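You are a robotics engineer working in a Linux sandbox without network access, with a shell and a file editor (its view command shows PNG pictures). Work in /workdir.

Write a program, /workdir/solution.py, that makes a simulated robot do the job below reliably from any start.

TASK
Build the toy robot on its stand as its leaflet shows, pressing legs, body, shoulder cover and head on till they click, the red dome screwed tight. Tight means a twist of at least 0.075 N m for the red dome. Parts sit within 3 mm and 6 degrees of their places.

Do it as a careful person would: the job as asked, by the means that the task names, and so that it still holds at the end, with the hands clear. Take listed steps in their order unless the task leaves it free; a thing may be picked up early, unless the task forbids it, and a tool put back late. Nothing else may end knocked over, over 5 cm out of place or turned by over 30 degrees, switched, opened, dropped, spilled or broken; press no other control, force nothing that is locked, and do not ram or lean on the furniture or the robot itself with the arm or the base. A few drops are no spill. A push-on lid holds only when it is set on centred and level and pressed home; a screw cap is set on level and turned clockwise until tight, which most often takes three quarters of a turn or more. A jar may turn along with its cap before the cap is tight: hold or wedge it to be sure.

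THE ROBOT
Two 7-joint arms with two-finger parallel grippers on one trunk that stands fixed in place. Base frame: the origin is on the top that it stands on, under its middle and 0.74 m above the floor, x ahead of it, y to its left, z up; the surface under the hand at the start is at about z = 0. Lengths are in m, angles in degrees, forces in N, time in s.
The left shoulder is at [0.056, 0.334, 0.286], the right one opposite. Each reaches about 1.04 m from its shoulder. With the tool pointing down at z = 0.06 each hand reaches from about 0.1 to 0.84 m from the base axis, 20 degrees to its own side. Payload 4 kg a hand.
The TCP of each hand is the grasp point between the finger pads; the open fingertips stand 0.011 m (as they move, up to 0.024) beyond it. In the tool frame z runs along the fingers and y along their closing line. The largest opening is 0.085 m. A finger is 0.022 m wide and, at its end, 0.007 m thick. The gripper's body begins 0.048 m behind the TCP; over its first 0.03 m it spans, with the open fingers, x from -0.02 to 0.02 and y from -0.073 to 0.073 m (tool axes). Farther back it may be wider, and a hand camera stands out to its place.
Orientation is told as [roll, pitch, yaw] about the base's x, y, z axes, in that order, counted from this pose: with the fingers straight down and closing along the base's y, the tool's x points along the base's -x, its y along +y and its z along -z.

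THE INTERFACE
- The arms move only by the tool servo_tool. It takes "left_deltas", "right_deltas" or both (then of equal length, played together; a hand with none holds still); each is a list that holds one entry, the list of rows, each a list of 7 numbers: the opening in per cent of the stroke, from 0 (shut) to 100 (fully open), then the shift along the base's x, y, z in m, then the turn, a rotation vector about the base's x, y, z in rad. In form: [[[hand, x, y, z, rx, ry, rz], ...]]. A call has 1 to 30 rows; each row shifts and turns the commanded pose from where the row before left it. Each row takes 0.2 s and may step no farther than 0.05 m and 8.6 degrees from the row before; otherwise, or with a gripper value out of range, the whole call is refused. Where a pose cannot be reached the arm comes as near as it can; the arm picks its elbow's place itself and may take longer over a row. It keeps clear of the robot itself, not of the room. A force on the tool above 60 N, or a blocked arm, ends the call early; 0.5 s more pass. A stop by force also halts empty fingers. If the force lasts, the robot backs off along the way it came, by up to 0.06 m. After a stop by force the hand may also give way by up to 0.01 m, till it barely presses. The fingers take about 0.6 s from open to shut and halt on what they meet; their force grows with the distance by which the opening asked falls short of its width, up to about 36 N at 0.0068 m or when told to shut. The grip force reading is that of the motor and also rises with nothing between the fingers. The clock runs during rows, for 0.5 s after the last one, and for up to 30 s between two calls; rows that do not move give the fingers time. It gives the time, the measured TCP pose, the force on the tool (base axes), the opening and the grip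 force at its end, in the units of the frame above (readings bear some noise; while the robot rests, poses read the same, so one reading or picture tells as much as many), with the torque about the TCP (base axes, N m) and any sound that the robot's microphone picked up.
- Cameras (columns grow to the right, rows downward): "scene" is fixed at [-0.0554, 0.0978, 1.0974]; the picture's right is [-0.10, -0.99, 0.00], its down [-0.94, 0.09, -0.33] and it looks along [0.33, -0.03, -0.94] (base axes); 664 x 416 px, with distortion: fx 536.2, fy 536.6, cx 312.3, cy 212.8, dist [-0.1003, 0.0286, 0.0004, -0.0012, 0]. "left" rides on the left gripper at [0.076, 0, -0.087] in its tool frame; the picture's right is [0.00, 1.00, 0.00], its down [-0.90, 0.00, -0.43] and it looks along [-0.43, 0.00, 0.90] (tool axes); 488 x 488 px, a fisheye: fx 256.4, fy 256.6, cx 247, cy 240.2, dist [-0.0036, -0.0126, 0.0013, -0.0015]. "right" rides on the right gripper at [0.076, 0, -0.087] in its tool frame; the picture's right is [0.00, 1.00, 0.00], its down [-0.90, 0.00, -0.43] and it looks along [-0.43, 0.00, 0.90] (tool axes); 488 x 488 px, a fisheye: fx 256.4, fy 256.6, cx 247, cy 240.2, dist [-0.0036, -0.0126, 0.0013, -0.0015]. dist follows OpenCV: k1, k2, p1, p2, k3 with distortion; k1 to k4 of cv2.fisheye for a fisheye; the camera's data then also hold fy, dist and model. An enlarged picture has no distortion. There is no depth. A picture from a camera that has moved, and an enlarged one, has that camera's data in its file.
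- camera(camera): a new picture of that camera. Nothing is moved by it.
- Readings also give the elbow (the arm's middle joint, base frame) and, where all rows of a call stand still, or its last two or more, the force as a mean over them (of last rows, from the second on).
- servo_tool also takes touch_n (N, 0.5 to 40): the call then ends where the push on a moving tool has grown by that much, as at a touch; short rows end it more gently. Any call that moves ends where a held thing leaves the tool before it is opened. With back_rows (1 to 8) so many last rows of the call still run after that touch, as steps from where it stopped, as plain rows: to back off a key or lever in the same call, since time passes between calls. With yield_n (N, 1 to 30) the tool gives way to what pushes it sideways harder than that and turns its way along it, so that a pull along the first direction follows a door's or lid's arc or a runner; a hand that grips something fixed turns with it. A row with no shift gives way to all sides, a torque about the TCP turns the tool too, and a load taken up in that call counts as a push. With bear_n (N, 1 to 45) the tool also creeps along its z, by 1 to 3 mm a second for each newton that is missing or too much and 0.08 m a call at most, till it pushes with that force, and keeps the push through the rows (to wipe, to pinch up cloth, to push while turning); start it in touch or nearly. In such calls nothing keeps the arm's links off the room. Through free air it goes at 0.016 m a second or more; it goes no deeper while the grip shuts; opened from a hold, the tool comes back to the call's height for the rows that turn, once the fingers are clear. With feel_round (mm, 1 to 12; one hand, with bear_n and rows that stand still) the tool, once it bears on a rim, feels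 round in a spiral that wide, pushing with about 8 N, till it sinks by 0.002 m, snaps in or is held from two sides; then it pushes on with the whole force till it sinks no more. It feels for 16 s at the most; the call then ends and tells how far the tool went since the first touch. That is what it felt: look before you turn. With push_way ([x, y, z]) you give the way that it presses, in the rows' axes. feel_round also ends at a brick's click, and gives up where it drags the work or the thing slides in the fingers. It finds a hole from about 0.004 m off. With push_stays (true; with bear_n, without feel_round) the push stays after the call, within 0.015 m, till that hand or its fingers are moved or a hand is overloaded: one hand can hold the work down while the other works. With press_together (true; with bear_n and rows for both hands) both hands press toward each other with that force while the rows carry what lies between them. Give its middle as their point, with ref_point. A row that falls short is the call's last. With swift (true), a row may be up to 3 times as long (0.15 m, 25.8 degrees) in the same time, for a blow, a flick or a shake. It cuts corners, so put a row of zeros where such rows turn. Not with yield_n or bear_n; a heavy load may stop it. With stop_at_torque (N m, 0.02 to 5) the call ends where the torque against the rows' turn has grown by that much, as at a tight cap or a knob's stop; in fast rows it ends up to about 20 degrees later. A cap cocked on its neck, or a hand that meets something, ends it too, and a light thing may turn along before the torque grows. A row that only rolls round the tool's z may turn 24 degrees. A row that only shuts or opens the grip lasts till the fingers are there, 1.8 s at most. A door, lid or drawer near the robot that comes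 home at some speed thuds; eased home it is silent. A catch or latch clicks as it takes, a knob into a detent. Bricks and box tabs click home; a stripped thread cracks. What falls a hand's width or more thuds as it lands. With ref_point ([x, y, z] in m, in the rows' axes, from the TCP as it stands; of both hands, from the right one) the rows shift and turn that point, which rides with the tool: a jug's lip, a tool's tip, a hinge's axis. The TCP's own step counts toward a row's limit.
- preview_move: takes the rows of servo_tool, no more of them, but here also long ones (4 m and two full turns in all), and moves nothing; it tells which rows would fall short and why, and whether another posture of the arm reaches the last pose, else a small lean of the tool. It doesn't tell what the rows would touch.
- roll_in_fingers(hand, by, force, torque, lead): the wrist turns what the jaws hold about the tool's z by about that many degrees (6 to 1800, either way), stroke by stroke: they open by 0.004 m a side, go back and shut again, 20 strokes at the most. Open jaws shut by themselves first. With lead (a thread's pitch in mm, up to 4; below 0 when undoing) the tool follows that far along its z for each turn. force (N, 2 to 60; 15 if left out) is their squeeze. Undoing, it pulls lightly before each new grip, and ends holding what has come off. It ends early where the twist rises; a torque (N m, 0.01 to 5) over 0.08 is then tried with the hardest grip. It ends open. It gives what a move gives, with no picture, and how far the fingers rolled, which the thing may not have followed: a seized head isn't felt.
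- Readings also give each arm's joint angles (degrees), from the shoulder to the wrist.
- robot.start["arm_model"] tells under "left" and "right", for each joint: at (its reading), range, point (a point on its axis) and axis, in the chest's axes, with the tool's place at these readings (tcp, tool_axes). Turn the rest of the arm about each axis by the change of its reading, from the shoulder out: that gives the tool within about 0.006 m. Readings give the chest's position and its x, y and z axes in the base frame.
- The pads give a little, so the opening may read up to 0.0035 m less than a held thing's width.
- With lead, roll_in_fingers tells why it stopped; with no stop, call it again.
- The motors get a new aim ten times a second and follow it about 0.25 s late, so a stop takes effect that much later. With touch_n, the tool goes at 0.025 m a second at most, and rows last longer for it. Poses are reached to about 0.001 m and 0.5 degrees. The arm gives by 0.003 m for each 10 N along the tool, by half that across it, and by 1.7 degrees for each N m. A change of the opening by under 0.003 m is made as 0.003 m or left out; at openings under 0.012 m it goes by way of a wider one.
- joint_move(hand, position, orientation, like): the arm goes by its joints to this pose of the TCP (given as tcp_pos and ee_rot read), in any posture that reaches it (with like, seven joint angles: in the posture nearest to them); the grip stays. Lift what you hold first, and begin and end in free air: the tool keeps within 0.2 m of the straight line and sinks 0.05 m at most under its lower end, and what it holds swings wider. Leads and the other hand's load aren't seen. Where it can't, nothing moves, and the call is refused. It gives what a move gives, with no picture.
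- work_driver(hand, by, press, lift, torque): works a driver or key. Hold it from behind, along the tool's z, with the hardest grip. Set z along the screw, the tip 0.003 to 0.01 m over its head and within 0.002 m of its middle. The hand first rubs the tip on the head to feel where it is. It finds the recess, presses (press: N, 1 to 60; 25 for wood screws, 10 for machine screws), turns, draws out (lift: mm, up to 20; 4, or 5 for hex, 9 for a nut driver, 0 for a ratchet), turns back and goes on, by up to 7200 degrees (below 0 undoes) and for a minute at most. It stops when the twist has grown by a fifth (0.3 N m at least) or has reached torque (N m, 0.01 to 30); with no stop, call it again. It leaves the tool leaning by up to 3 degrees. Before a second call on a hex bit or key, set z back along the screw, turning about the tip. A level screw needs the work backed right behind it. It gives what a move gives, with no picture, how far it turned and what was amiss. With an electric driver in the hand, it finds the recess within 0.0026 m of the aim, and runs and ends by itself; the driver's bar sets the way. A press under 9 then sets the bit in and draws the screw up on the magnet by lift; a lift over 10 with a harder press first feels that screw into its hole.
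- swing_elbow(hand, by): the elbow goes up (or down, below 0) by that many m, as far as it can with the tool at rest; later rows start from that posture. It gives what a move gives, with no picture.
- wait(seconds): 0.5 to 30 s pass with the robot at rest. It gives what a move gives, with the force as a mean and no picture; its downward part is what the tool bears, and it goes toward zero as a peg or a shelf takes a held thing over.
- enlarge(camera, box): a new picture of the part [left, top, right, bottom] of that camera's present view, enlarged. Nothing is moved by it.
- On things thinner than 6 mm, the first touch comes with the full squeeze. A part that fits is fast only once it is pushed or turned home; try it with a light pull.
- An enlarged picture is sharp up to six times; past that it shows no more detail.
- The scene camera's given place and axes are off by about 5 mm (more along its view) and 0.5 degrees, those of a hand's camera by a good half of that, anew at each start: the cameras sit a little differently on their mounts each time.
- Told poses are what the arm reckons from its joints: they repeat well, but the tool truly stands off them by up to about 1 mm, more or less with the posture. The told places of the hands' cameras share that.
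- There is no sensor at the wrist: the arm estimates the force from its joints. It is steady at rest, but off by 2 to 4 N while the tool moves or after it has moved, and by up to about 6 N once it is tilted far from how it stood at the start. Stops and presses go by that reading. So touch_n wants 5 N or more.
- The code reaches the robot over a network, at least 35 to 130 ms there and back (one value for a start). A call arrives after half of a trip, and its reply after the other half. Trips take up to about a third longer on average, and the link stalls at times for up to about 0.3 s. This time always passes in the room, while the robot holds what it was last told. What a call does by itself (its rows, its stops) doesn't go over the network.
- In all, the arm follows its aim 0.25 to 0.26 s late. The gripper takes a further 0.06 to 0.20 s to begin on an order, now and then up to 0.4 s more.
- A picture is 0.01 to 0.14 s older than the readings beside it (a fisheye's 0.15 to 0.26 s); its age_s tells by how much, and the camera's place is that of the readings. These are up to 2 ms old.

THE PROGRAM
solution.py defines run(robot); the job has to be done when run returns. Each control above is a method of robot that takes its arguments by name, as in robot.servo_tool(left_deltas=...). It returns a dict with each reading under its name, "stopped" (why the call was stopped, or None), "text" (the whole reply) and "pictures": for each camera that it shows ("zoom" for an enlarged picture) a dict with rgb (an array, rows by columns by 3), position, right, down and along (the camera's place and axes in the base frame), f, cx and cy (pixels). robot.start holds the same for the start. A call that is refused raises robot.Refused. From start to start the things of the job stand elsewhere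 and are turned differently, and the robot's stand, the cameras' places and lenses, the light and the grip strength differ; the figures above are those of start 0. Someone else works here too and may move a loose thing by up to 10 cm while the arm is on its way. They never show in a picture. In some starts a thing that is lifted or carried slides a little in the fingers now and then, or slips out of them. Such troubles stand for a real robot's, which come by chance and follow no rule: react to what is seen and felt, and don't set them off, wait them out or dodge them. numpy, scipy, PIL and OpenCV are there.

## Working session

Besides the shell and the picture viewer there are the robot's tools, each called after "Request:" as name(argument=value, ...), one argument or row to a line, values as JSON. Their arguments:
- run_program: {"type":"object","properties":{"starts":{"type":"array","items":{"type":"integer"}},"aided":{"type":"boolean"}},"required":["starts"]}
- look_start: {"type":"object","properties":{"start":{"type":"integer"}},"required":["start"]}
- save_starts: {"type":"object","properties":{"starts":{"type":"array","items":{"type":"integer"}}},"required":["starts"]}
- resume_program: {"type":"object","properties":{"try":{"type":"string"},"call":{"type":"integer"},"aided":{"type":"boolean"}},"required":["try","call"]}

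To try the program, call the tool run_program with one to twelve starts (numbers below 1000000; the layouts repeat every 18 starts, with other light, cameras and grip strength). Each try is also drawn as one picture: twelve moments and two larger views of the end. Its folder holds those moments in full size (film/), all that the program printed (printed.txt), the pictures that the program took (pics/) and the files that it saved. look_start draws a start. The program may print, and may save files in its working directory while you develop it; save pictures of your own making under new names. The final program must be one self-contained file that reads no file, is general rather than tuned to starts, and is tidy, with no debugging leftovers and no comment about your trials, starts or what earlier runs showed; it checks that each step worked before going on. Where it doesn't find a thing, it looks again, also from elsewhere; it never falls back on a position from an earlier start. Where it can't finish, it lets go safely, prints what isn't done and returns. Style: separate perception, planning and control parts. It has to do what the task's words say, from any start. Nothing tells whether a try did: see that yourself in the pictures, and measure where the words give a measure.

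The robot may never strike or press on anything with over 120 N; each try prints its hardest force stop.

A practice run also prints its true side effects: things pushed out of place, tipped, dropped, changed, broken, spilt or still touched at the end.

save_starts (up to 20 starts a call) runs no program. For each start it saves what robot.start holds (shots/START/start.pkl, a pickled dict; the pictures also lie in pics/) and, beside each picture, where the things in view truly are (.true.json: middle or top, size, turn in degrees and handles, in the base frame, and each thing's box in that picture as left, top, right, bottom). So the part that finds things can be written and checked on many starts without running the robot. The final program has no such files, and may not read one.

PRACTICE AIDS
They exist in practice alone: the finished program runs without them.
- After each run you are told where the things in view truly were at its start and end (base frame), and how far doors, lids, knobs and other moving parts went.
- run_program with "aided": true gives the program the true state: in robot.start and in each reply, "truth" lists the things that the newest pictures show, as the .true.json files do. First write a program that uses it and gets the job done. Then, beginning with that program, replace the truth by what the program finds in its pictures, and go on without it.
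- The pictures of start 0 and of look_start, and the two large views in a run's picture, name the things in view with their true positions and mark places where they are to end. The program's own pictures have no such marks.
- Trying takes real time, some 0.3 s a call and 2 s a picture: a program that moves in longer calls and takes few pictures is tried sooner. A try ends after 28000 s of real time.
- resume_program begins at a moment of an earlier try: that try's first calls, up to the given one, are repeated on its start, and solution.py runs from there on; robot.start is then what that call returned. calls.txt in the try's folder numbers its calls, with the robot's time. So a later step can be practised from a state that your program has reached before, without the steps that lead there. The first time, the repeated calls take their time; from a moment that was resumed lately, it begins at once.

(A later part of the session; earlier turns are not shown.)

```bash
cd /workdir/dev; cat d_kinematics.py e_grasps.py f_hand.py
```

```text
# ======================================================================================================================
# Planning: the robot's own shape, its postures and its ways
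# ======================================================================================================================

STROKE = 0.085
PAD_HALF_WIDTH, PAD_LENGTH = 0.011, 0.0375
CAMERA_PLACE = np.array([0.076, 0.0, -0.087])
CAMERA_AXES = unit([[0, 1, 0], [-0.903, 0, -0.43], [-0.43, 0, 0.903]]).T
TABLE = Boxes.spanning((-0.5, 1.0, -1.5, 1.5, -0.2, 0.0))
WALL_AND_SHELF = Boxes.spanning((0.68, 1.0, -1.5, 1.5, 0.0, 1.2), (0.41, 1.0, -1.5, 1.5, 0.725, 1.2))
SIDE_WALL = Boxes.spanning((-1.0, 1.0, -1.5, -0.67, 0.0, 1.2))
MAST = Boxes.join([Boxes.spanning((-0.08, 0.09, -0.065, 0.065, 0.0, 0.14), (-0.22, -0.04, -0.09, 0.09, 0.72, 0.98)),
                   Boxes([pose(turn(EY, -15.0), (-0.08, 0.0, 0.42))], [(0.035, 0.03, 0.36)])])


def tip_reach(width):
    """How far the fingertips stand beyond the TCP at this opening."""
    return np.sqrt(0.0575 ** 2 - (width / 2 - 0.0057) ** 2) - 0.0331


def finger_boxes(width):
    """Pads, finger backs and links at this opening, in the tool frame."""
    def link(a, b, half_x, side):
        a, b = np.array([0, side * a[0], a[1]]), np.array([0, side * b[0], b[1]])
        return Boxes([pose(align(EZ, b - a), (a + b) / 2)], [(half_x, 0.0065, np.linalg.norm(b - a) / 2 + 0.006)])

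    y, tip = width / 2, tip_reach(width)
    swing = np.radians(np.interp(width, (0.0, 0.025, STROKE), (38.0, 23.0, -12.0)))
    driver = (0.0306 + 0.0325 * np.cos(swing), -0.0845 + 0.0325 * np.sin(swing))
    groups = [Boxes.spanning(*[(-0.011, 0.011, s * y, s * (y + 0.007), tip - PAD_LENGTH, tip) for s in (-1, 1)])]
    for s in (-1, 1):
        groups += [Boxes.spanning((-0.011, 0.011, s * (y + 0.006), s * (y + 0.013), tip - 0.040, tip - 0.0055),
                                  (-0.015, 0.015, s * (y + 0.002), s * (y + 0.030), tip - 0.054, tip - 0.038)),
                   link((0.0132, -0.0775), (y + 0.0075, tip - 0.0445), 0.0195, s),
                   link(driver, (y + 0.0255, tip - 0.051), 0.014, s)]
    return Boxes.join(groups)


PALM = Boxes.join([
    Boxes.spanning((-0.016, 0.016, -0.026, 0.026, -0.065, -0.048), (-0.02, 0.02, -0.043, 0.043, -0.10, -0.062),
                   (-0.038, 0.038, -0.021, 0.021, -0.25, -0.097), (-0.021, 0.021, -0.038, 0.038, -0.25, -0.097),
                   (-0.032, 0.032, -0.032, 0.032, -0.25, -0.097), (-0.055, -0.03, -0.018, 0.018, -0.123, -0.081),
                   (0.03, 0.081, -0.046, 0.046, -0.167, -0.137)),
    Boxes([pose(turn(EY, -25.4), (0.081, 0, -0.0995)), pose(turn(EY, -25.4), (0.052, 0, -0.114))],
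          [(0.015, 0.016, 0.014), (0.022, 0.012, 0.006)])])


def hand_boxes(*widths):
    """The whole hand with its fingers at each of these openings."""
    return Boxes.join([finger_boxes(w) for w in widths] + [PALM])


class Chain:
    """The kinematics of one arm; joint angles are in radians."""

    SWIVELS = np.radians([0, -15, 15, -30, 30, -50, 50, -75, 75])
    LINKS = ((1, 3, 9, 0.052), (3, 5, 8, 0.047), (5, 6, 4, 0.043))

    def __init__(self, model, chest):
        T, points, axes = pose(p=chest), [], []
        for point, axis, reading in zip(np.array(model['point']), unit(model['axis']), model['at']):
            points.append(carry(T, [point])[0])
            axes.append(T[:3, :3] @ axis)
            T = T @ pose(turn(axis, -reading), point - turn(axis, -reading) @ point)
        self.points, self.axes = np.array(points), np.array(axes)
        self.tool = T @ pose(Rotation.from_matrix(np.array(model['tool_axes']).T).as_matrix(), model['tcp'])
        self.low, self.high = np.radians(model['range']).T
        self.low[3] = np.radians(20.0)
        self.signs = np.sign(self.axes[:, 1] + self.axes[:, 2])
        self.shoulder = np.r_[self.points[0, :2], self.points[1, 2]]
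        x, y, z = self.shoulder
        self.column = Boxes.spanning((x - 0.05, x + 0.05, y - 0.05, y + 0.05, 0.0, z + 0.045))
        self.radii = np.concatenate([np.full(count, radius) for _, _, count, radius in self.LINKS])

    def forward(self, q):
        """The joints' points and axes and the tool's pose for postures (n, 7)."""
        R, p = np.tile(np.eye(3), (len(q), 1, 1)), np.zeros((len(q), 3))
        points, axes = np.empty((len(q), 7, 3)), np.empty((len(q), 7, 3))
        for k, (point, axis) in enumerate(zip(self.points, self.axes)):
            points[:, k], axes[:, k] = R @ point + p, R @ axis
            K = np.cross(np.eye(3), axis)
            R = R @ (np.eye(3) + np.sin(q[:, k, None, None]) * K + (1 - np.cos(q[:, k, None, None])) * (K @ K))
            p = points[:, k] - R @ point
        return points, axes, pose(R, p) @ self.tool

    def solve(self, goals, q, steps=4):
        """Moves the postures as little as it can onto the tool poses; also tells which got there."""
        q = q.copy()
        for step in range(steps + 1):
            points, axes, T = self.forward(q)
            E = goals[..., :3, :3] @ T[:, :3, :3].transpose(0, 2, 1)
            spin = np.stack([E[:, 2, 1] - E[:, 1, 2], E[:, 0, 2] - E[:, 2, 0], E[:, 1, 0] - E[:, 0, 1]], 1) / 2
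            error = np.c_[goals[..., :3, 3] - T[:, :3, 3], 0.3 * spin]
            if step < steps:
                J = np.concatenate([np.cross(axes, T[:, None, :3, 3] - points), 0.3 * axes], 2)
                q += (J @ np.linalg.solve(J.transpose(0, 2, 1) @ J + 1e-5 * np.eye(6), error[..., None]))[..., 0]
        return q, (np.linalg.norm(error, axis=1) < 0.001) & (angle(E) < 5)

    def slack(self, q):
        """How far the postures are from the nearest joint limit, in degrees."""
        return np.degrees(np.minimum(q - self.low, self.high - q).min(-1))

    def postures(self, goals, slack=5.0):
        """Elbow-up postures for tool poses (n, 4, 4): the index of the pose, the posture and its awkwardness."""
        def euler(M):
            bend = np.arccos(np.clip(M[..., 2, 2], -1, 1))
            first, last = np.arctan2(M[..., 1, 2], M[..., 0, 2]), np.arctan2(M[..., 2, 1], -M[..., 2, 0])
            return np.stack([first, bend, last], -1), np.stack([first + np.pi, -bend, last + np.pi], -1)

        upper, lower = self.points[3, 2] - self.points[1, 2], self.points[5, 2] - self.points[3, 2]
        reach = goals[:, :3, 3] - goals[:, :3, 2] * (self.tool[2, 3] - self.points[5, 2]) - self.shoulder
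        span = np.maximum(np.linalg.norm(reach, axis=1), 1e-6)
        elbow = np.arccos(np.clip((span ** 2 - upper ** 2 - lower ** 2) / (2 * upper * lower), -1, 1))
        lift = np.arccos(np.clip((span ** 2 + upper ** 2 - lower ** 2) / (2 * upper * span), -1, 1))
        along = unit(reach)
        y = (rot(along[:, None] * self.SWIVELS[:, None]) @ unit(np.cross(EZ, along))[:, None, :, None])[..., 0]
        z = (rot(-y * lift[:, None, None]) @ along[:, None, :, None])[..., 0]
        R_upper = np.stack([np.cross(y, z), y, z], -1)
        R_lower = R_upper @ rot(EY * elbow[:, None])[:, None]
        R_wrist = np.swapaxes(R_lower, -1, -2) @ (goals[:, :3, :3] @ self.tool[:3, :3].T)[:, None]
        bend = np.broadcast_to(elbow[:, None, None], y.shape[:2] + (1,))
        q = np.stack([np.concatenate([a, bend, b], -1) for a in euler(R_upper) for b in euler(R_wrist)], 2)
        q = (q * self.signs + np.pi) % (2 * np.pi) - np.pi
        index, swivel, branch = np.nonzero(self.slack(q) > slack)
        q, reached = self.solve(goals[index], q[index, swivel, branch], 3)
        keep = reached & (self.slack(q) > slack)
        awkward = (np.abs(self.SWIVELS[swivel]) + 0.06 * np.maximum(20 - self.slack(q), 0)
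                   + 0.04 * np.maximum(15 - np.degrees(np.abs(q[:, 5])), 0))
        return index[keep], q[keep], awkward[keep]

    def follow(self, q, goals):
        """The postures along a row of near tool poses, or None where a joint would run out."""
        way = [q]
        for goal in goals:
            step, reached = self.solve(goal, way[-1][None], 3)
            if not reached[0] or self.slack(step[0]) < min(2.5, self.slack(q) - 0.2):
                return None
            way.append(step[0])
        return np.array(way)

    def spheres(self, points):
        return np.concatenate([points[:, a, None] + np.linspace(0, 1, count)[:, None]
                               * (points[:, b] - points[:, a])[:, None] for a, b, count, _ in self.LINKS], 1)

    def boxes(self, q):
        """The arm in this posture as an obstacle for the other arm."""
        points, _, tool = self.forward(q[None])
        links = [Boxes([pose(align(EZ, points[0, b] - points[0, a]), (points[0, a] + points[0, b]) / 2)],
                       [(r, r, np.linalg.norm(points[0, b] - points[0, a]) / 2 + r)]) for a, b, _, r in self.LINKS]
        return Boxes.join(links + [self.column, hand_boxes(STROKE).at(tool[0])])

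    def room(self, q, obstacles, hand=None):
        """For postures (n, 7): the least gap of the arm from the obstacles, and that of the hand if it is given."""
        points, _, tools = self.forward(q)
        spheres = self.spheres(points)
        gaps = (obstacles.distances(spheres).min(-1) - self.radii).min(-1) - 0.005
        gaps = np.minimum(gaps, (self.column.distances(spheres[:, 10:])[..., 0] - self.radii[10:]).min(-1) - 0.01)
        wrist = carry(tools, [(0, 0, -0.04), (0, 0, -0.11), (0.07, 0, -0.1), (0.05, 0, -0.15), (0, 0, -0.18)])
        fold = np.linalg.norm(wrist[:, :, None] - spheres[:, None, :9], axis=-1).min((1, 2)) - 0.115
        gaps = np.minimum(gaps, fold)
        if hand is not None:
            gaps = np.minimum(gaps, hand.at(tools).gap(Boxes.join([obstacles, self.column.grown(0.01)]), 0.04))
        return gaps


class Router:
    """Finds ways in joint space on which the arm, the hand and its load keep clear."""

    def __init__(self, chain, obstacles, hand, ends):
        self.chain, self.obstacles, self.hand = chain, obstacles, hand
        self.ends, self.end_gaps = np.array(ends), chain.room(np.array(ends), obstacles, hand)
        self.random = np.random.default_rng(0)

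    def clear(self, q):
        """Two and a half centimetres are kept, less only close to an end of the way that has less."""
        away = np.linalg.norm(q[:, None] - self.ends, axis=-1)
        wanted = np.minimum((np.minimum(self.end_gaps, 0.015) - 0.003 + 0.04 * away).min(1), 0.025)
        return self.chain.room(q, self.obstacles, self.hand) > wanted

    def passable(self, a, b):
        q = np.linspace(a, b, int(np.linalg.norm(b - a) / 0.04) + 3)
        return self.clear(q[::5]).all() and self.clear(q).all()

    def raised(self, q):
        """Postures near q with the tool higher up."""
        tool, found = self.chain.forward(q[None])[2][0], []
        for way in (EZ, unit(EZ - 0.5 * EX), unit(EZ - tool[:3, 2])):
            steps = [q]
            for height in np.arange(0.03, 0.25, 0.03):
                step = self.chain.follow(steps[-1], [shifted(tool, way * height)])
                if step is None:
                    break
                steps.append(step[-1])
            found += steps[2::3]
        return [v for v in found if self.passable(q, v)][:5]

    def route(self):
        """The postures to pass, from after the first end to the last; None if no way is found."""
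        start, goal = self.ends
        if self.passable(start, goal):
            return [goal]
        firsts, lasts = [[]] + [[v] for v in self.raised(start)], [[]] + [[v] for v in self.raised(goal)]
        ways = sorted(([start] + a + b + [goal] for a in firsts for b in lasts if a or b), key=self.length)
        for way in ways:
            if all(self.passable(a, b) for a, b in zip(way[:3], way[1:])):
                return way[1:]
        return self.search([[start] + a for a in firsts], [[goal] + b for b in lasts])

    @staticmethod
    def length(way):
        return np.abs(np.diff(way, axis=0)).max(1).sum() + 0.3 * len(way)

    def waypoints(self, count=150):
        """Easy postures with the tool high over the table and pointing nearly down."""
        places = self.chain.forward(self.ends)[2][:, :3, 3]
        low, high = (0.15, places[:, 1].min() - 0.1, 0.2), (0.45, places[:, 1].max() + 0.1, 0.45)
        R = turn(EZ, self.random.uniform(0, 360, count)) @ rot(self.random.normal(size=(count, 3)) * 0.25) @ TOOL_DOWN
        _, q, awkward = self.chain.postures(pose(R, self.random.uniform(low, high, (count, 3))), 10.0)
        q = q[awkward < 0.6]
        return q[self.clear(q)]

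    def search(self, from_start, from_goal):
        """Grows a tree of ways from each end through easy postures until the two meet."""
        for q in sorted(self.waypoints(), key=lambda q: self.length([self.ends[0], q, self.ends[1]]))[:60]:
            links = []
            for tree in (from_start, from_goal):
                nearest = sorted(tree, key=lambda way: np.linalg.norm(way[-1] - q))[:3]
                links.append(next((way + [q] for way in nearest if self.passable(way[-1], q)), None))
                tree += links[-1:] if links[-1] else []
            if all(links):
                return self.shorten(links[0] + links[1][-2::-1])[1:]
        return None

    def shorten(self, way):
        k = 1
        while k < len(way) - 1:
            if self.passable(way[k - 1], way[k + 1]):
                del way[k]
            else:
                k += 1
        return way

    def pieces(self, a, b):
        """Splits a move by the joints so that the tool stays near the straight line of each piece."""
        places = self.chain.forward(np.linspace(a, b, 21))[2][:, :3, 3]
        stray = np.linalg.norm(places - np.linspace(places[0], places[-1], 21), axis=1).max()
        if stray < 0.12 and places[:, 2].min() > places[[0, -1], 2].min() - 0.03:
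            return [b]
        return self.pieces(a, (a + b) / 2) + self.pieces((a + b) / 2, b)


# ======================================================================================================================
# Planning: grasps, and the places where a part can be taken or left with them
# ======================================================================================================================

PLAY = 0.008
HALF_TURN = pose(turn(EZ, np.array([0.0, 180.0])))


class Grasps:
    """The ways to hold a shape: tool poses in its frame, in groups of one orientation, and how poor each hold is."""

    def __init__(self, shape):
        rows, turns, eye = [], [], np.eye(3)
        for axis in (0, 1, 2) if shape.turns in (1, 2) else (0,):
            for degrees in range(0, 360 if shape.turns in (1, 2) else 181, 15):
                z = turn(eye[axis], float(degrees)) @ eye[axis - 1]
                turns.append(np.array([np.cross(eye[axis], z), eye[axis], z]).T)
                rows += [(len(turns) - 1, *hold) for hold in self.holds(shape, axis, turns[-1])]
        groups, places, widths, centres, spreads, flaws = (np.array(column) for column in zip(*rows))
        tools, keep = pose(np.array(turns)[groups], places), np.zeros(len(rows), bool)
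        for width in np.unique(widths):
            hand = Boxes.join([finger_boxes(width + 0.004), PALM])
            keep[widths == width] = hand.at(tools[widths == width]).gap(shape.boxes, 0.002) > 0.0009
        self.groups, self.tools, self.widths = groups[keep], tools[keep], widths[keep]
        self.centres, self.spreads, self.flaws = centres[keep], spreads[keep], flaws[keep]

    @staticmethod
    def faces(shape, axis, points):
        """How far the shape reaches to either side along an axis, on the lines through the points."""
        sides = np.full((2,) + points.shape[:-1], -1.0)
        for piece in (piece for piece in shape.pieces if piece.face is None):
            offset = np.abs(points - piece.centre) * (1 - np.eye(3)[axis])
            reach = np.where((offset <= piece.half).all(-1), piece.half[axis], -1.0)
            if piece.circular and axis < 2:
                reach = reach * np.sqrt(np.maximum(1 - (offset[..., 1 - axis] / piece.half[0]) ** 2, 0.3))
            if piece.bevel > 3 * MM:
                beyond = np.maximum(points[..., 2] - piece.centre[2] - piece.half[2] + piece.bevel, 0)
                reach = reach - piece.bevel + np.sqrt(np.maximum(piece.bevel ** 2 - beyond ** 2, 0))
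            sides = np.maximum(sides, [reach - piece.centre[axis], reach + piece.centre[axis]])
        return sides

    def holds(self, shape, axis, R):
        """Rows of: the TCP, the width, the middle and spread of the faces that the pads press, and the flaw."""
        outline, middle = shape.hull @ R, (shape.weight @ R)[0]
        count = int(np.abs(outline[:, 0] - middle).max() / (3 * MM)) + 2
        xs = middle + MM * np.arange(-3 * count - 13, 3 * count + 14)
        zs = np.arange(outline[:, 2].min() - 36 * MM, min(outline[:, 2].max(), outline[:, 2].min() + 0.05) + 0.008, MM)
        grid = np.stack(np.meshgrid(xs, zs, indexing='ij'), -1)
        windows = np.lib.stride_tricks.sliding_window_view
        sides = windows(self.faces(shape, axis, grid @ R[:, ::2].T), (27, 40), (1, 2))[:, ::3, ::2]
        tips = grid[13:-13:3, 37:-2:2]
        reach = sides.max((3, 4))
        pressed = (sides[..., 4:-4, 12:-4] > reach[..., None, None] - 0.6 * MM).all(0) & (reach.min(0) > -0.5)[..., None, None]
        offsets = MM * np.stack(np.meshgrid(np.arange(-9, 10), np.arange(-25, -1), indexing='ij'), -1).reshape(-1, 2)
        rows = []
        for i, j in zip(*np.nonzero((pressed.sum((2, 3)) > 14) & (reach.sum(0) < STROKE - PLAY - MM))):
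            patch = offsets[pressed[i, j].ravel()]
            (across, back), width = patch.mean(0), round(reach[:, i, j].sum(), 4)
            narrow, broad = np.sqrt(np.abs(np.linalg.eigvalsh(np.cov(patch.T))))
            tip = R @ (tips[i, j, 0], (reach[1, i, j] - reach[0, i, j]) / 2, tips[i, j, 1])
            centre, spread = tip + R @ (across, 0, back), np.hypot(narrow, broad) + MM
            flaw = (0.008 / spread + 0.001 / (narrow + MM) + np.linalg.norm(centre - shape.weight) / 0.04
                    + (across / 0.006) ** 2 + (min(back + 0.014, 0) / 0.008) ** 2 + 3 * max(0.0055 + back, 0) / 0.003)
            rows.append((tip - R[:, 2] * tip_reach(width), width, centre, spread, flaw))
        return [row for row in rows if row[-1] < 5]


grasps_of = functools.cache(Grasps)


# ======================================================================================================================
# Control: one arm with its gripper and camera
# ======================================================================================================================

class Setback(Exception):
    """A step did not go as planned."""


class Hand:
    """Sends the calls for one arm; the newest readings are shared by both."""

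    def __init__(self, robot, side, readings):
        self.robot, self.side, self.readings = robot, side, readings
        self.chain = Chain(robot.start['arm_model'][side], robot.start['chest position'])
        self.lens, self.mount = robot.start['pictures'][side], Mount()
        self.opening = STROKE

    def call(self, control, **arguments):
        reply = control(**arguments)
        self.readings.update(reply)
        return reply

    def reading(self, name):
        return np.array(self.readings[f'{self.side}_{name}'], float)

    @property
    def posture(self):
        return np.radians(self.reading('joint angles'))

    @property
    def tool(self):
        R = Rotation.from_euler('xyz', self.reading('ee_rot'), degrees=True).as_matrix()
        return pose(R @ TOOL_DOWN, self.reading('tcp_pos'))

    @property
    def width(self):
        return float(self.reading('width'))

    def rest(self):
        return self.call(self.robot.wait, seconds=0.5)

    def play(self, steps, **options):
        """Plays rows of shifts and turns with the present opening."""
        rows = [[float(np.clip(100 * self.opening / STROKE, 0, 100))] + [float(v) for v in step] for step in steps]
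        for first in range(0, len(rows), 30):
            reply = self.call(self.robot.servo_tool, **{self.side + '_deltas': [rows[first:first + 30]]}, **options)
            if reply['stopped']:
                break
        return reply

    def glide(self, goal, pace=0.03, **options):
        """Goes straight to a tool pose, by at most the pace in each row."""
        tool = self.tool
        shift, spin = goal[:3, 3] - tool[:3, 3], rotvec(goal[:3, :3] @ tool[:3, :3].T)
        count = int(max(np.linalg.norm(shift) / pace, np.linalg.norm(spin) / 0.12)) + 1
        return self.play([np.r_[shift, spin] / count] * count, **options)

    def set_opening(self, opening):
        self.opening = opening
        return self.play([np.zeros(6)])

    def swing(self, posture, goal=None):
        """Goes by the joints to a posture, whose tool pose may be given more exactly."""
        goal = self.chain.forward(posture[None])[2][0] if goal is None else goal
        turned = Rotation.from_matrix(goal[:3, :3] @ TOOL_DOWN).as_euler('xyz', degrees=True)
        try:
            reply = self.call(self.robot.joint_move, hand=self.side, position=goal[:3, 3].tolist(),
                              orientation=turned.tolist(), like=np.degrees(posture).tolist())
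        except self.robot.Refused as refusal:
            raise Setback(f'the {self.side} arm refused a move: {refusal}')
        if reply['stopped']:
            raise Setback(f'the {self.side} arm was stopped on its way')

    def lens_box(self, low, high):
        """The box in the fisheye picture that is enlarged to this window of the image plane."""
        corners = np.array([[(x, y) for x in (low[0], high[0])] for y in (low[1], high[1])])
        radius = np.maximum(np.linalg.norm(corners, axis=-1, keepdims=True), 1e-9)
        bend = np.arctan(radius)
        bend = bend * (1 + sum(k * bend ** (2 * n + 2) for n, k in enumerate(self.lens['dist'])))
        u, v = np.moveaxis(corners / radius * bend * self.lens['f'] + (self.lens['cx'], self.lens['cy']), -1, 0)
        box = np.round([u[:, 0].max() - 1, v[0].max() - 1, u[:, 1].min() + 1, v[1].min() + 1])
        return np.clip(box, 0, self.lens['rgb'].shape[0]).astype(int).tolist()

    def photograph(self, middle, half, tiles=1):
        """A view of a square window of the image plane, put together from tiles by tiles enlarged pictures."""
        corner, side, pictures = np.array(middle) - half, 2 * half / tiles, []
        for place in itertools.product(range(tiles), repeat=2):
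            box = self.lens_box(corner + side * (np.array(place) - 0.02), corner + side * (np.array(place) + 1.02))
            pictures.append(self.call(self.robot.enlarge, camera=self.side, box=box)['pictures']['zoom'])
        hand = Boxes.join([finger_boxes(self.width), Boxes(PALM.frames[:2], PALM.halves[:2])]).grown(1.5 * MM)
        return View(stitch(pictures, corner, 2 * half) if tiles > 1 else pictures[0], self.mount, hand.at(self.tool))
```

```bash
cd /workdir/dev; cat c_fit.py
```

```text
# ======================================================================================================================
# Perception: pictures, and the fitting of shapes to their edges
# ======================================================================================================================

class Mount:
    """Where a hand camera truly sits, in the frame of its told place, and the colour cast of its pictures."""

    def __init__(self):
        self.offset, self.doubt, self.cast = np.eye(4), 0.004, np.ones(3, np.float32)


class View:
    """An enlarged picture of a hand camera with the hand that hides a part of it."""

    def __init__(self, picture, mount, hand):
        self.rgb, self.mount, self.hand = np.ascontiguousarray(picture['rgb']), mount, hand
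        axes = np.array([picture['right'], picture['down'], picture['along']]).T
        self.told = pose(Rotation.from_matrix(axes).as_matrix(), picture['position'])
        self.f, self.centre = picture['f'], np.array([picture['cx'], picture['cy']])
        self.size = np.array(self.rgb.shape[1::-1])
        self.sag, self.cache = np.eye(4), {}

    @property
    def camera(self):
        return self.told @ self.mount.offset @ self.sag

    @property
    def eye(self):
        return self.camera[:3, 3]

    def project(self, points):
        """The pixels and depths of points."""
        camera = self.camera
        local = (points - camera[:3, 3]) @ camera[:3, :3]
        depth = np.maximum(local[..., 2], 1e-4)
        return self.centre + self.f * local[..., :2] / depth[..., None], depth

    def rays(self, pixels):
        local = np.concatenate([(pixels - self.centre) / self.f, np.ones(pixels.shape[:-1] + (1,))], -1)
        return local @ self.camera[:3, :3].T

    def contains(self, pixels, border=2):
        return ((pixels > border) & (pixels < self.size - 1 - border)).all(-1)

    def blocked(self, points, blockers):
        """Which points the hand or other boxes hide."""
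        boxes = Boxes.join([self.hand, blockers])
        middle = points.mean(0)
        reach = np.linalg.norm(points - middle, axis=1).max()
        near = boxes.distances(np.linspace(middle, self.eye, 25)).min(0) < reach + 0.01
        R, p = boxes.frames[near, :3, :3], boxes.frames[near, :3, 3]
        axes = R.transpose(1, 0, 2).reshape(3, -1)
        starts = (points @ axes).reshape(len(points), -1, 3) - np.einsum('ni,nij->nj', p, R)
        return crossed(starts, ((self.eye - points) @ axes).reshape(len(points), -1, 3), boxes.halves[near]).any(1)

    def tones(self, blur):
        if blur not in self.cache:
            self.cache[blur] = tones_of(self.rgb, blur)
        return self.cache[blur]

    def chart(self):
        return Chart(self)


def tones_of(rgb, blur):
    """Lightness and two colour differences on a scale that favours neither light nor shade."""
    level = np.log(cv2.GaussianBlur(rgb.astype(np.float32), (0, 0), blur) + 30)
    return cv2.transform(level, np.float32([[0.35, 0.45, 0.2], [0.7, -0.7, 0], [0.3, 0.3, -0.6]]))


def colour_cast(views):
    """The tint of the table top, which fills most of the views."""
    pixels = np.concatenate([view.rgb[::8, ::8].reshape(-1, 3) for view in views]).astype(np.float32) + 1
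    tints = pixels / pixels.mean(1, keepdims=True)
    return np.median(tints[(np.abs(tints - 1).max(1) < 0.2) & (pixels.mean(1) > 90)], 0)


def stitch(pictures, corner, side):
    """Joins pictures that were taken from one place into one of a square window of the image plane."""
    f = np.mean([picture['f'] for picture in pictures])
    size, centre = (int(f * side),) * 2, -f * corner
    total, count = np.zeros(size + (3,), np.float32), np.full(size + (1,), 1e-6, np.float32)
    for picture in pictures:
        scale = f / picture['f']
        warp = np.c_[scale * np.eye(2), centre - scale * np.array([picture['cx'], picture['cy']])]
        depth = cv2.distanceTransform(np.pad(np.ones(picture['rgb'].shape[:2], np.uint8), 1), cv2.DIST_L1, 3)
        weight = cv2.warpAffine(depth[1:-1, 1:-1], warp, size)[..., None]
        total += weight * cv2.warpAffine(picture['rgb'], warp, size, flags=cv2.INTER_CUBIC,
                                         borderMode=cv2.BORDER_REPLICATE)
        count += weight
    return dict(pictures[-1], rgb=(total / count + 0.5).astype(np.uint8), f=f, cx=centre[0], cy=centre[1])


def sample(image, pixels):
    """Bilinear samples of an image at pixels (n, m, 2)."""
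    return cv2.remap(image, np.ascontiguousarray(pixels, np.float32), None, cv2.INTER_LINEAR,
                     borderMode=cv2.BORDER_REPLICATE)


class Outline:
    """The edge points of a shape that a view shows when the shape has the pose T."""

    def __init__(self, shape, T, view, blockers):
        e = shape.edges
        index, local, out = shape.silhouette(carry(inverse(T), [view.eye])[0])
        points = carry(T, local)
        pixels, depth = view.project(points)
        ahead = view.project(points + 1e-4 * e['tangent'][index] @ T[:3, :3].T)[0] - pixels
        length = np.linalg.norm(ahead, axis=1) * depth / view.f / 1e-4
        shown = view.contains(pixels) & (length > 0.25)
        if shown.any():
            shown[shown] = ~view.blocked(points[shown], blockers)
        self.view, self.index = view, index[shown]
        self.local, self.points = local[shown], points[shown]
        self.pixels, self.depth = pixels[shown], depth[shown]
        self.normals = unit(ahead[shown]) @ np.array([[0, 1], [-1, 0]])
        self.outward = np.sign((out[shown] @ T[:3, :3].T * self.pulls()).sum(1))
        self.vague = np.where(self.outward, 0.0, 0.6 * e['radius'][self.index])
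        self.colours = e['colour'][self.index]
        self.weight = np.minimum(length[shown], 1)

    def __len__(self):
        return len(self.index)

    def steps(self, reach):
        """The strength of steps in tone across each edge point, out to so many pixels, and where they lie."""
        blur = 0.8 if reach < 9 else 1.6
        offsets = np.arange(-int(reach / blur) - 2, int(reach / blur) + 3) * blur
        across = self.pixels[:, None] + offsets[:, None] * self.normals[:, None]
        along = 1.8 * blur * self.normals[:, None, ::-1] * (1, -1)
        before, level, after = (sample(self.view.tones(blur), across + k * along) for k in (-1, 0, 1))
        level = (before + level + after) / 3
        strength = np.linalg.norm(level[:, 2:] - level[:, :-2], axis=2)
        return np.maximum(strength - 0.5 * np.linalg.norm(after - before, axis=2)[:, 1:-1], 0), offsets[1:-1]

    def match(self, spread):
        """For each edge point the distance to the likeliest edge within about the spread (m), and its quality."""
        scale = self.view.f / np.median(self.depth)
        sigma = np.maximum(np.hypot(spread, self.vague) * scale, 0.9)[:, None]
        strength, offsets = self.steps(min(2.5 * sigma.max(), 45))
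        left, middle, right = strength[:, :-2], strength[:, 1:-1], strength[:, 2:]
        peak = (middle > left) & (middle >= right)
        places = offsets[1:-1] + (offsets[1] - offsets[0]) * np.where(
            peak, 0.5 * (right - left) / np.maximum(2 * middle - left - right, 1e-9), 0)
        quality = np.maximum(middle - 0.012, 0)
        quality = peak * quality / (quality + 0.04) * np.exp(-0.5 * (places / sigma) ** 2)
        if spread > 0.0008:
            quality *= 0.3 + 0.7 * self.coloured(places - (0.0015 * scale * self.outward)[:, None])
        rows, best = np.arange(len(self)), quality.argmax(1)
        return places[rows, best] * self.depth / self.view.f, quality[rows, best]

    def coloured(self, offsets):
        """How well the picture has the edge's own colour so many pixels across it; this tells it from a shadow's."""
        view, pixels = self.view, self.pixels[:, None] + offsets[..., None] * self.normals[:, None]
        return view.chart.read(BEARINGS + self.colours[:, None], view.chart.cells((pixels - view.centre) / view.f))

    def pulls(self):
        """How far each edge point moves across its edge (m at its depth) for a shift of it in the base frame."""
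        lean = (self.normals * (self.pixels - self.view.centre)).sum(1) / self.view.f
        return np.c_[self.normals, -lean] @ self.view.camera[:3, :3].T

    def equations(self, spread, centre):
        """Weighted rows for a shift and a turn about the centre, with what they should add up to."""
        miss, quality = self.match(spread)
        noise = np.sqrt((0.35 * spread) ** 2 + (0.5 * self.depth / self.view.f) ** 2 + self.vague ** 2 + 1e-4 ** 2)
        weight = np.sqrt(0.3 * quality * self.weight) / noise
        pulls = self.pulls()
        return np.c_[pulls, np.cross(self.points - centre, pulls)] * weight[:, None], miss * weight, weight


def nudged(T, step, centre):
    R = rot(step[3:])
    return pose(R, centre + step[:3] - R @ centre) @ T


def step_between(T, goal, centre):
    """The shift and the turn about the centre that take the pose T to the goal."""
    move = goal @ inverse(T)
    return np.r_[carry(move, [centre])[0] - centre, rotvec(move[:3, :3])]


def belief(shift, degrees, axes=None):
    """The information of a pose known to so many metres and degrees along the axes."""
    axes = np.eye(3) if axes is None else axes
    information = np.zeros((6, 6))
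    information[:3, :3] = axes / np.square(np.ones(3) * shift) @ axes.T
    information[3:, 3:] = axes / np.square(np.radians(np.ones(3) * degrees)) @ axes.T
    return information


def fit(shape, T, views, blockers, spread=0.003, prior=None):
    """Draws the pose T onto the edges in the views; gives the pose and the information that they hold on it."""
    start, prior = T, belief(0.01, 15.0) if prior is None else prior
    information = np.zeros((6, 6))
    for spread in np.geomspace(spread, 0.00035, 6 + int(spread / 0.0008)):
        centre = carry(T, [shape.middle])[0]
        information, pull = np.zeros((6, 6)), prior @ step_between(T, start, centre)
        for outline in (Outline(shape, T, view, blockers) for view in views):
            if len(outline) > 3:
                rows, misses, _ = outline.equations(spread, centre)
                information += rows.T @ rows
                pull += rows.T @ misses
        T = nudged(T, np.linalg.solve(information + prior, pull), centre)
    return T, information
```

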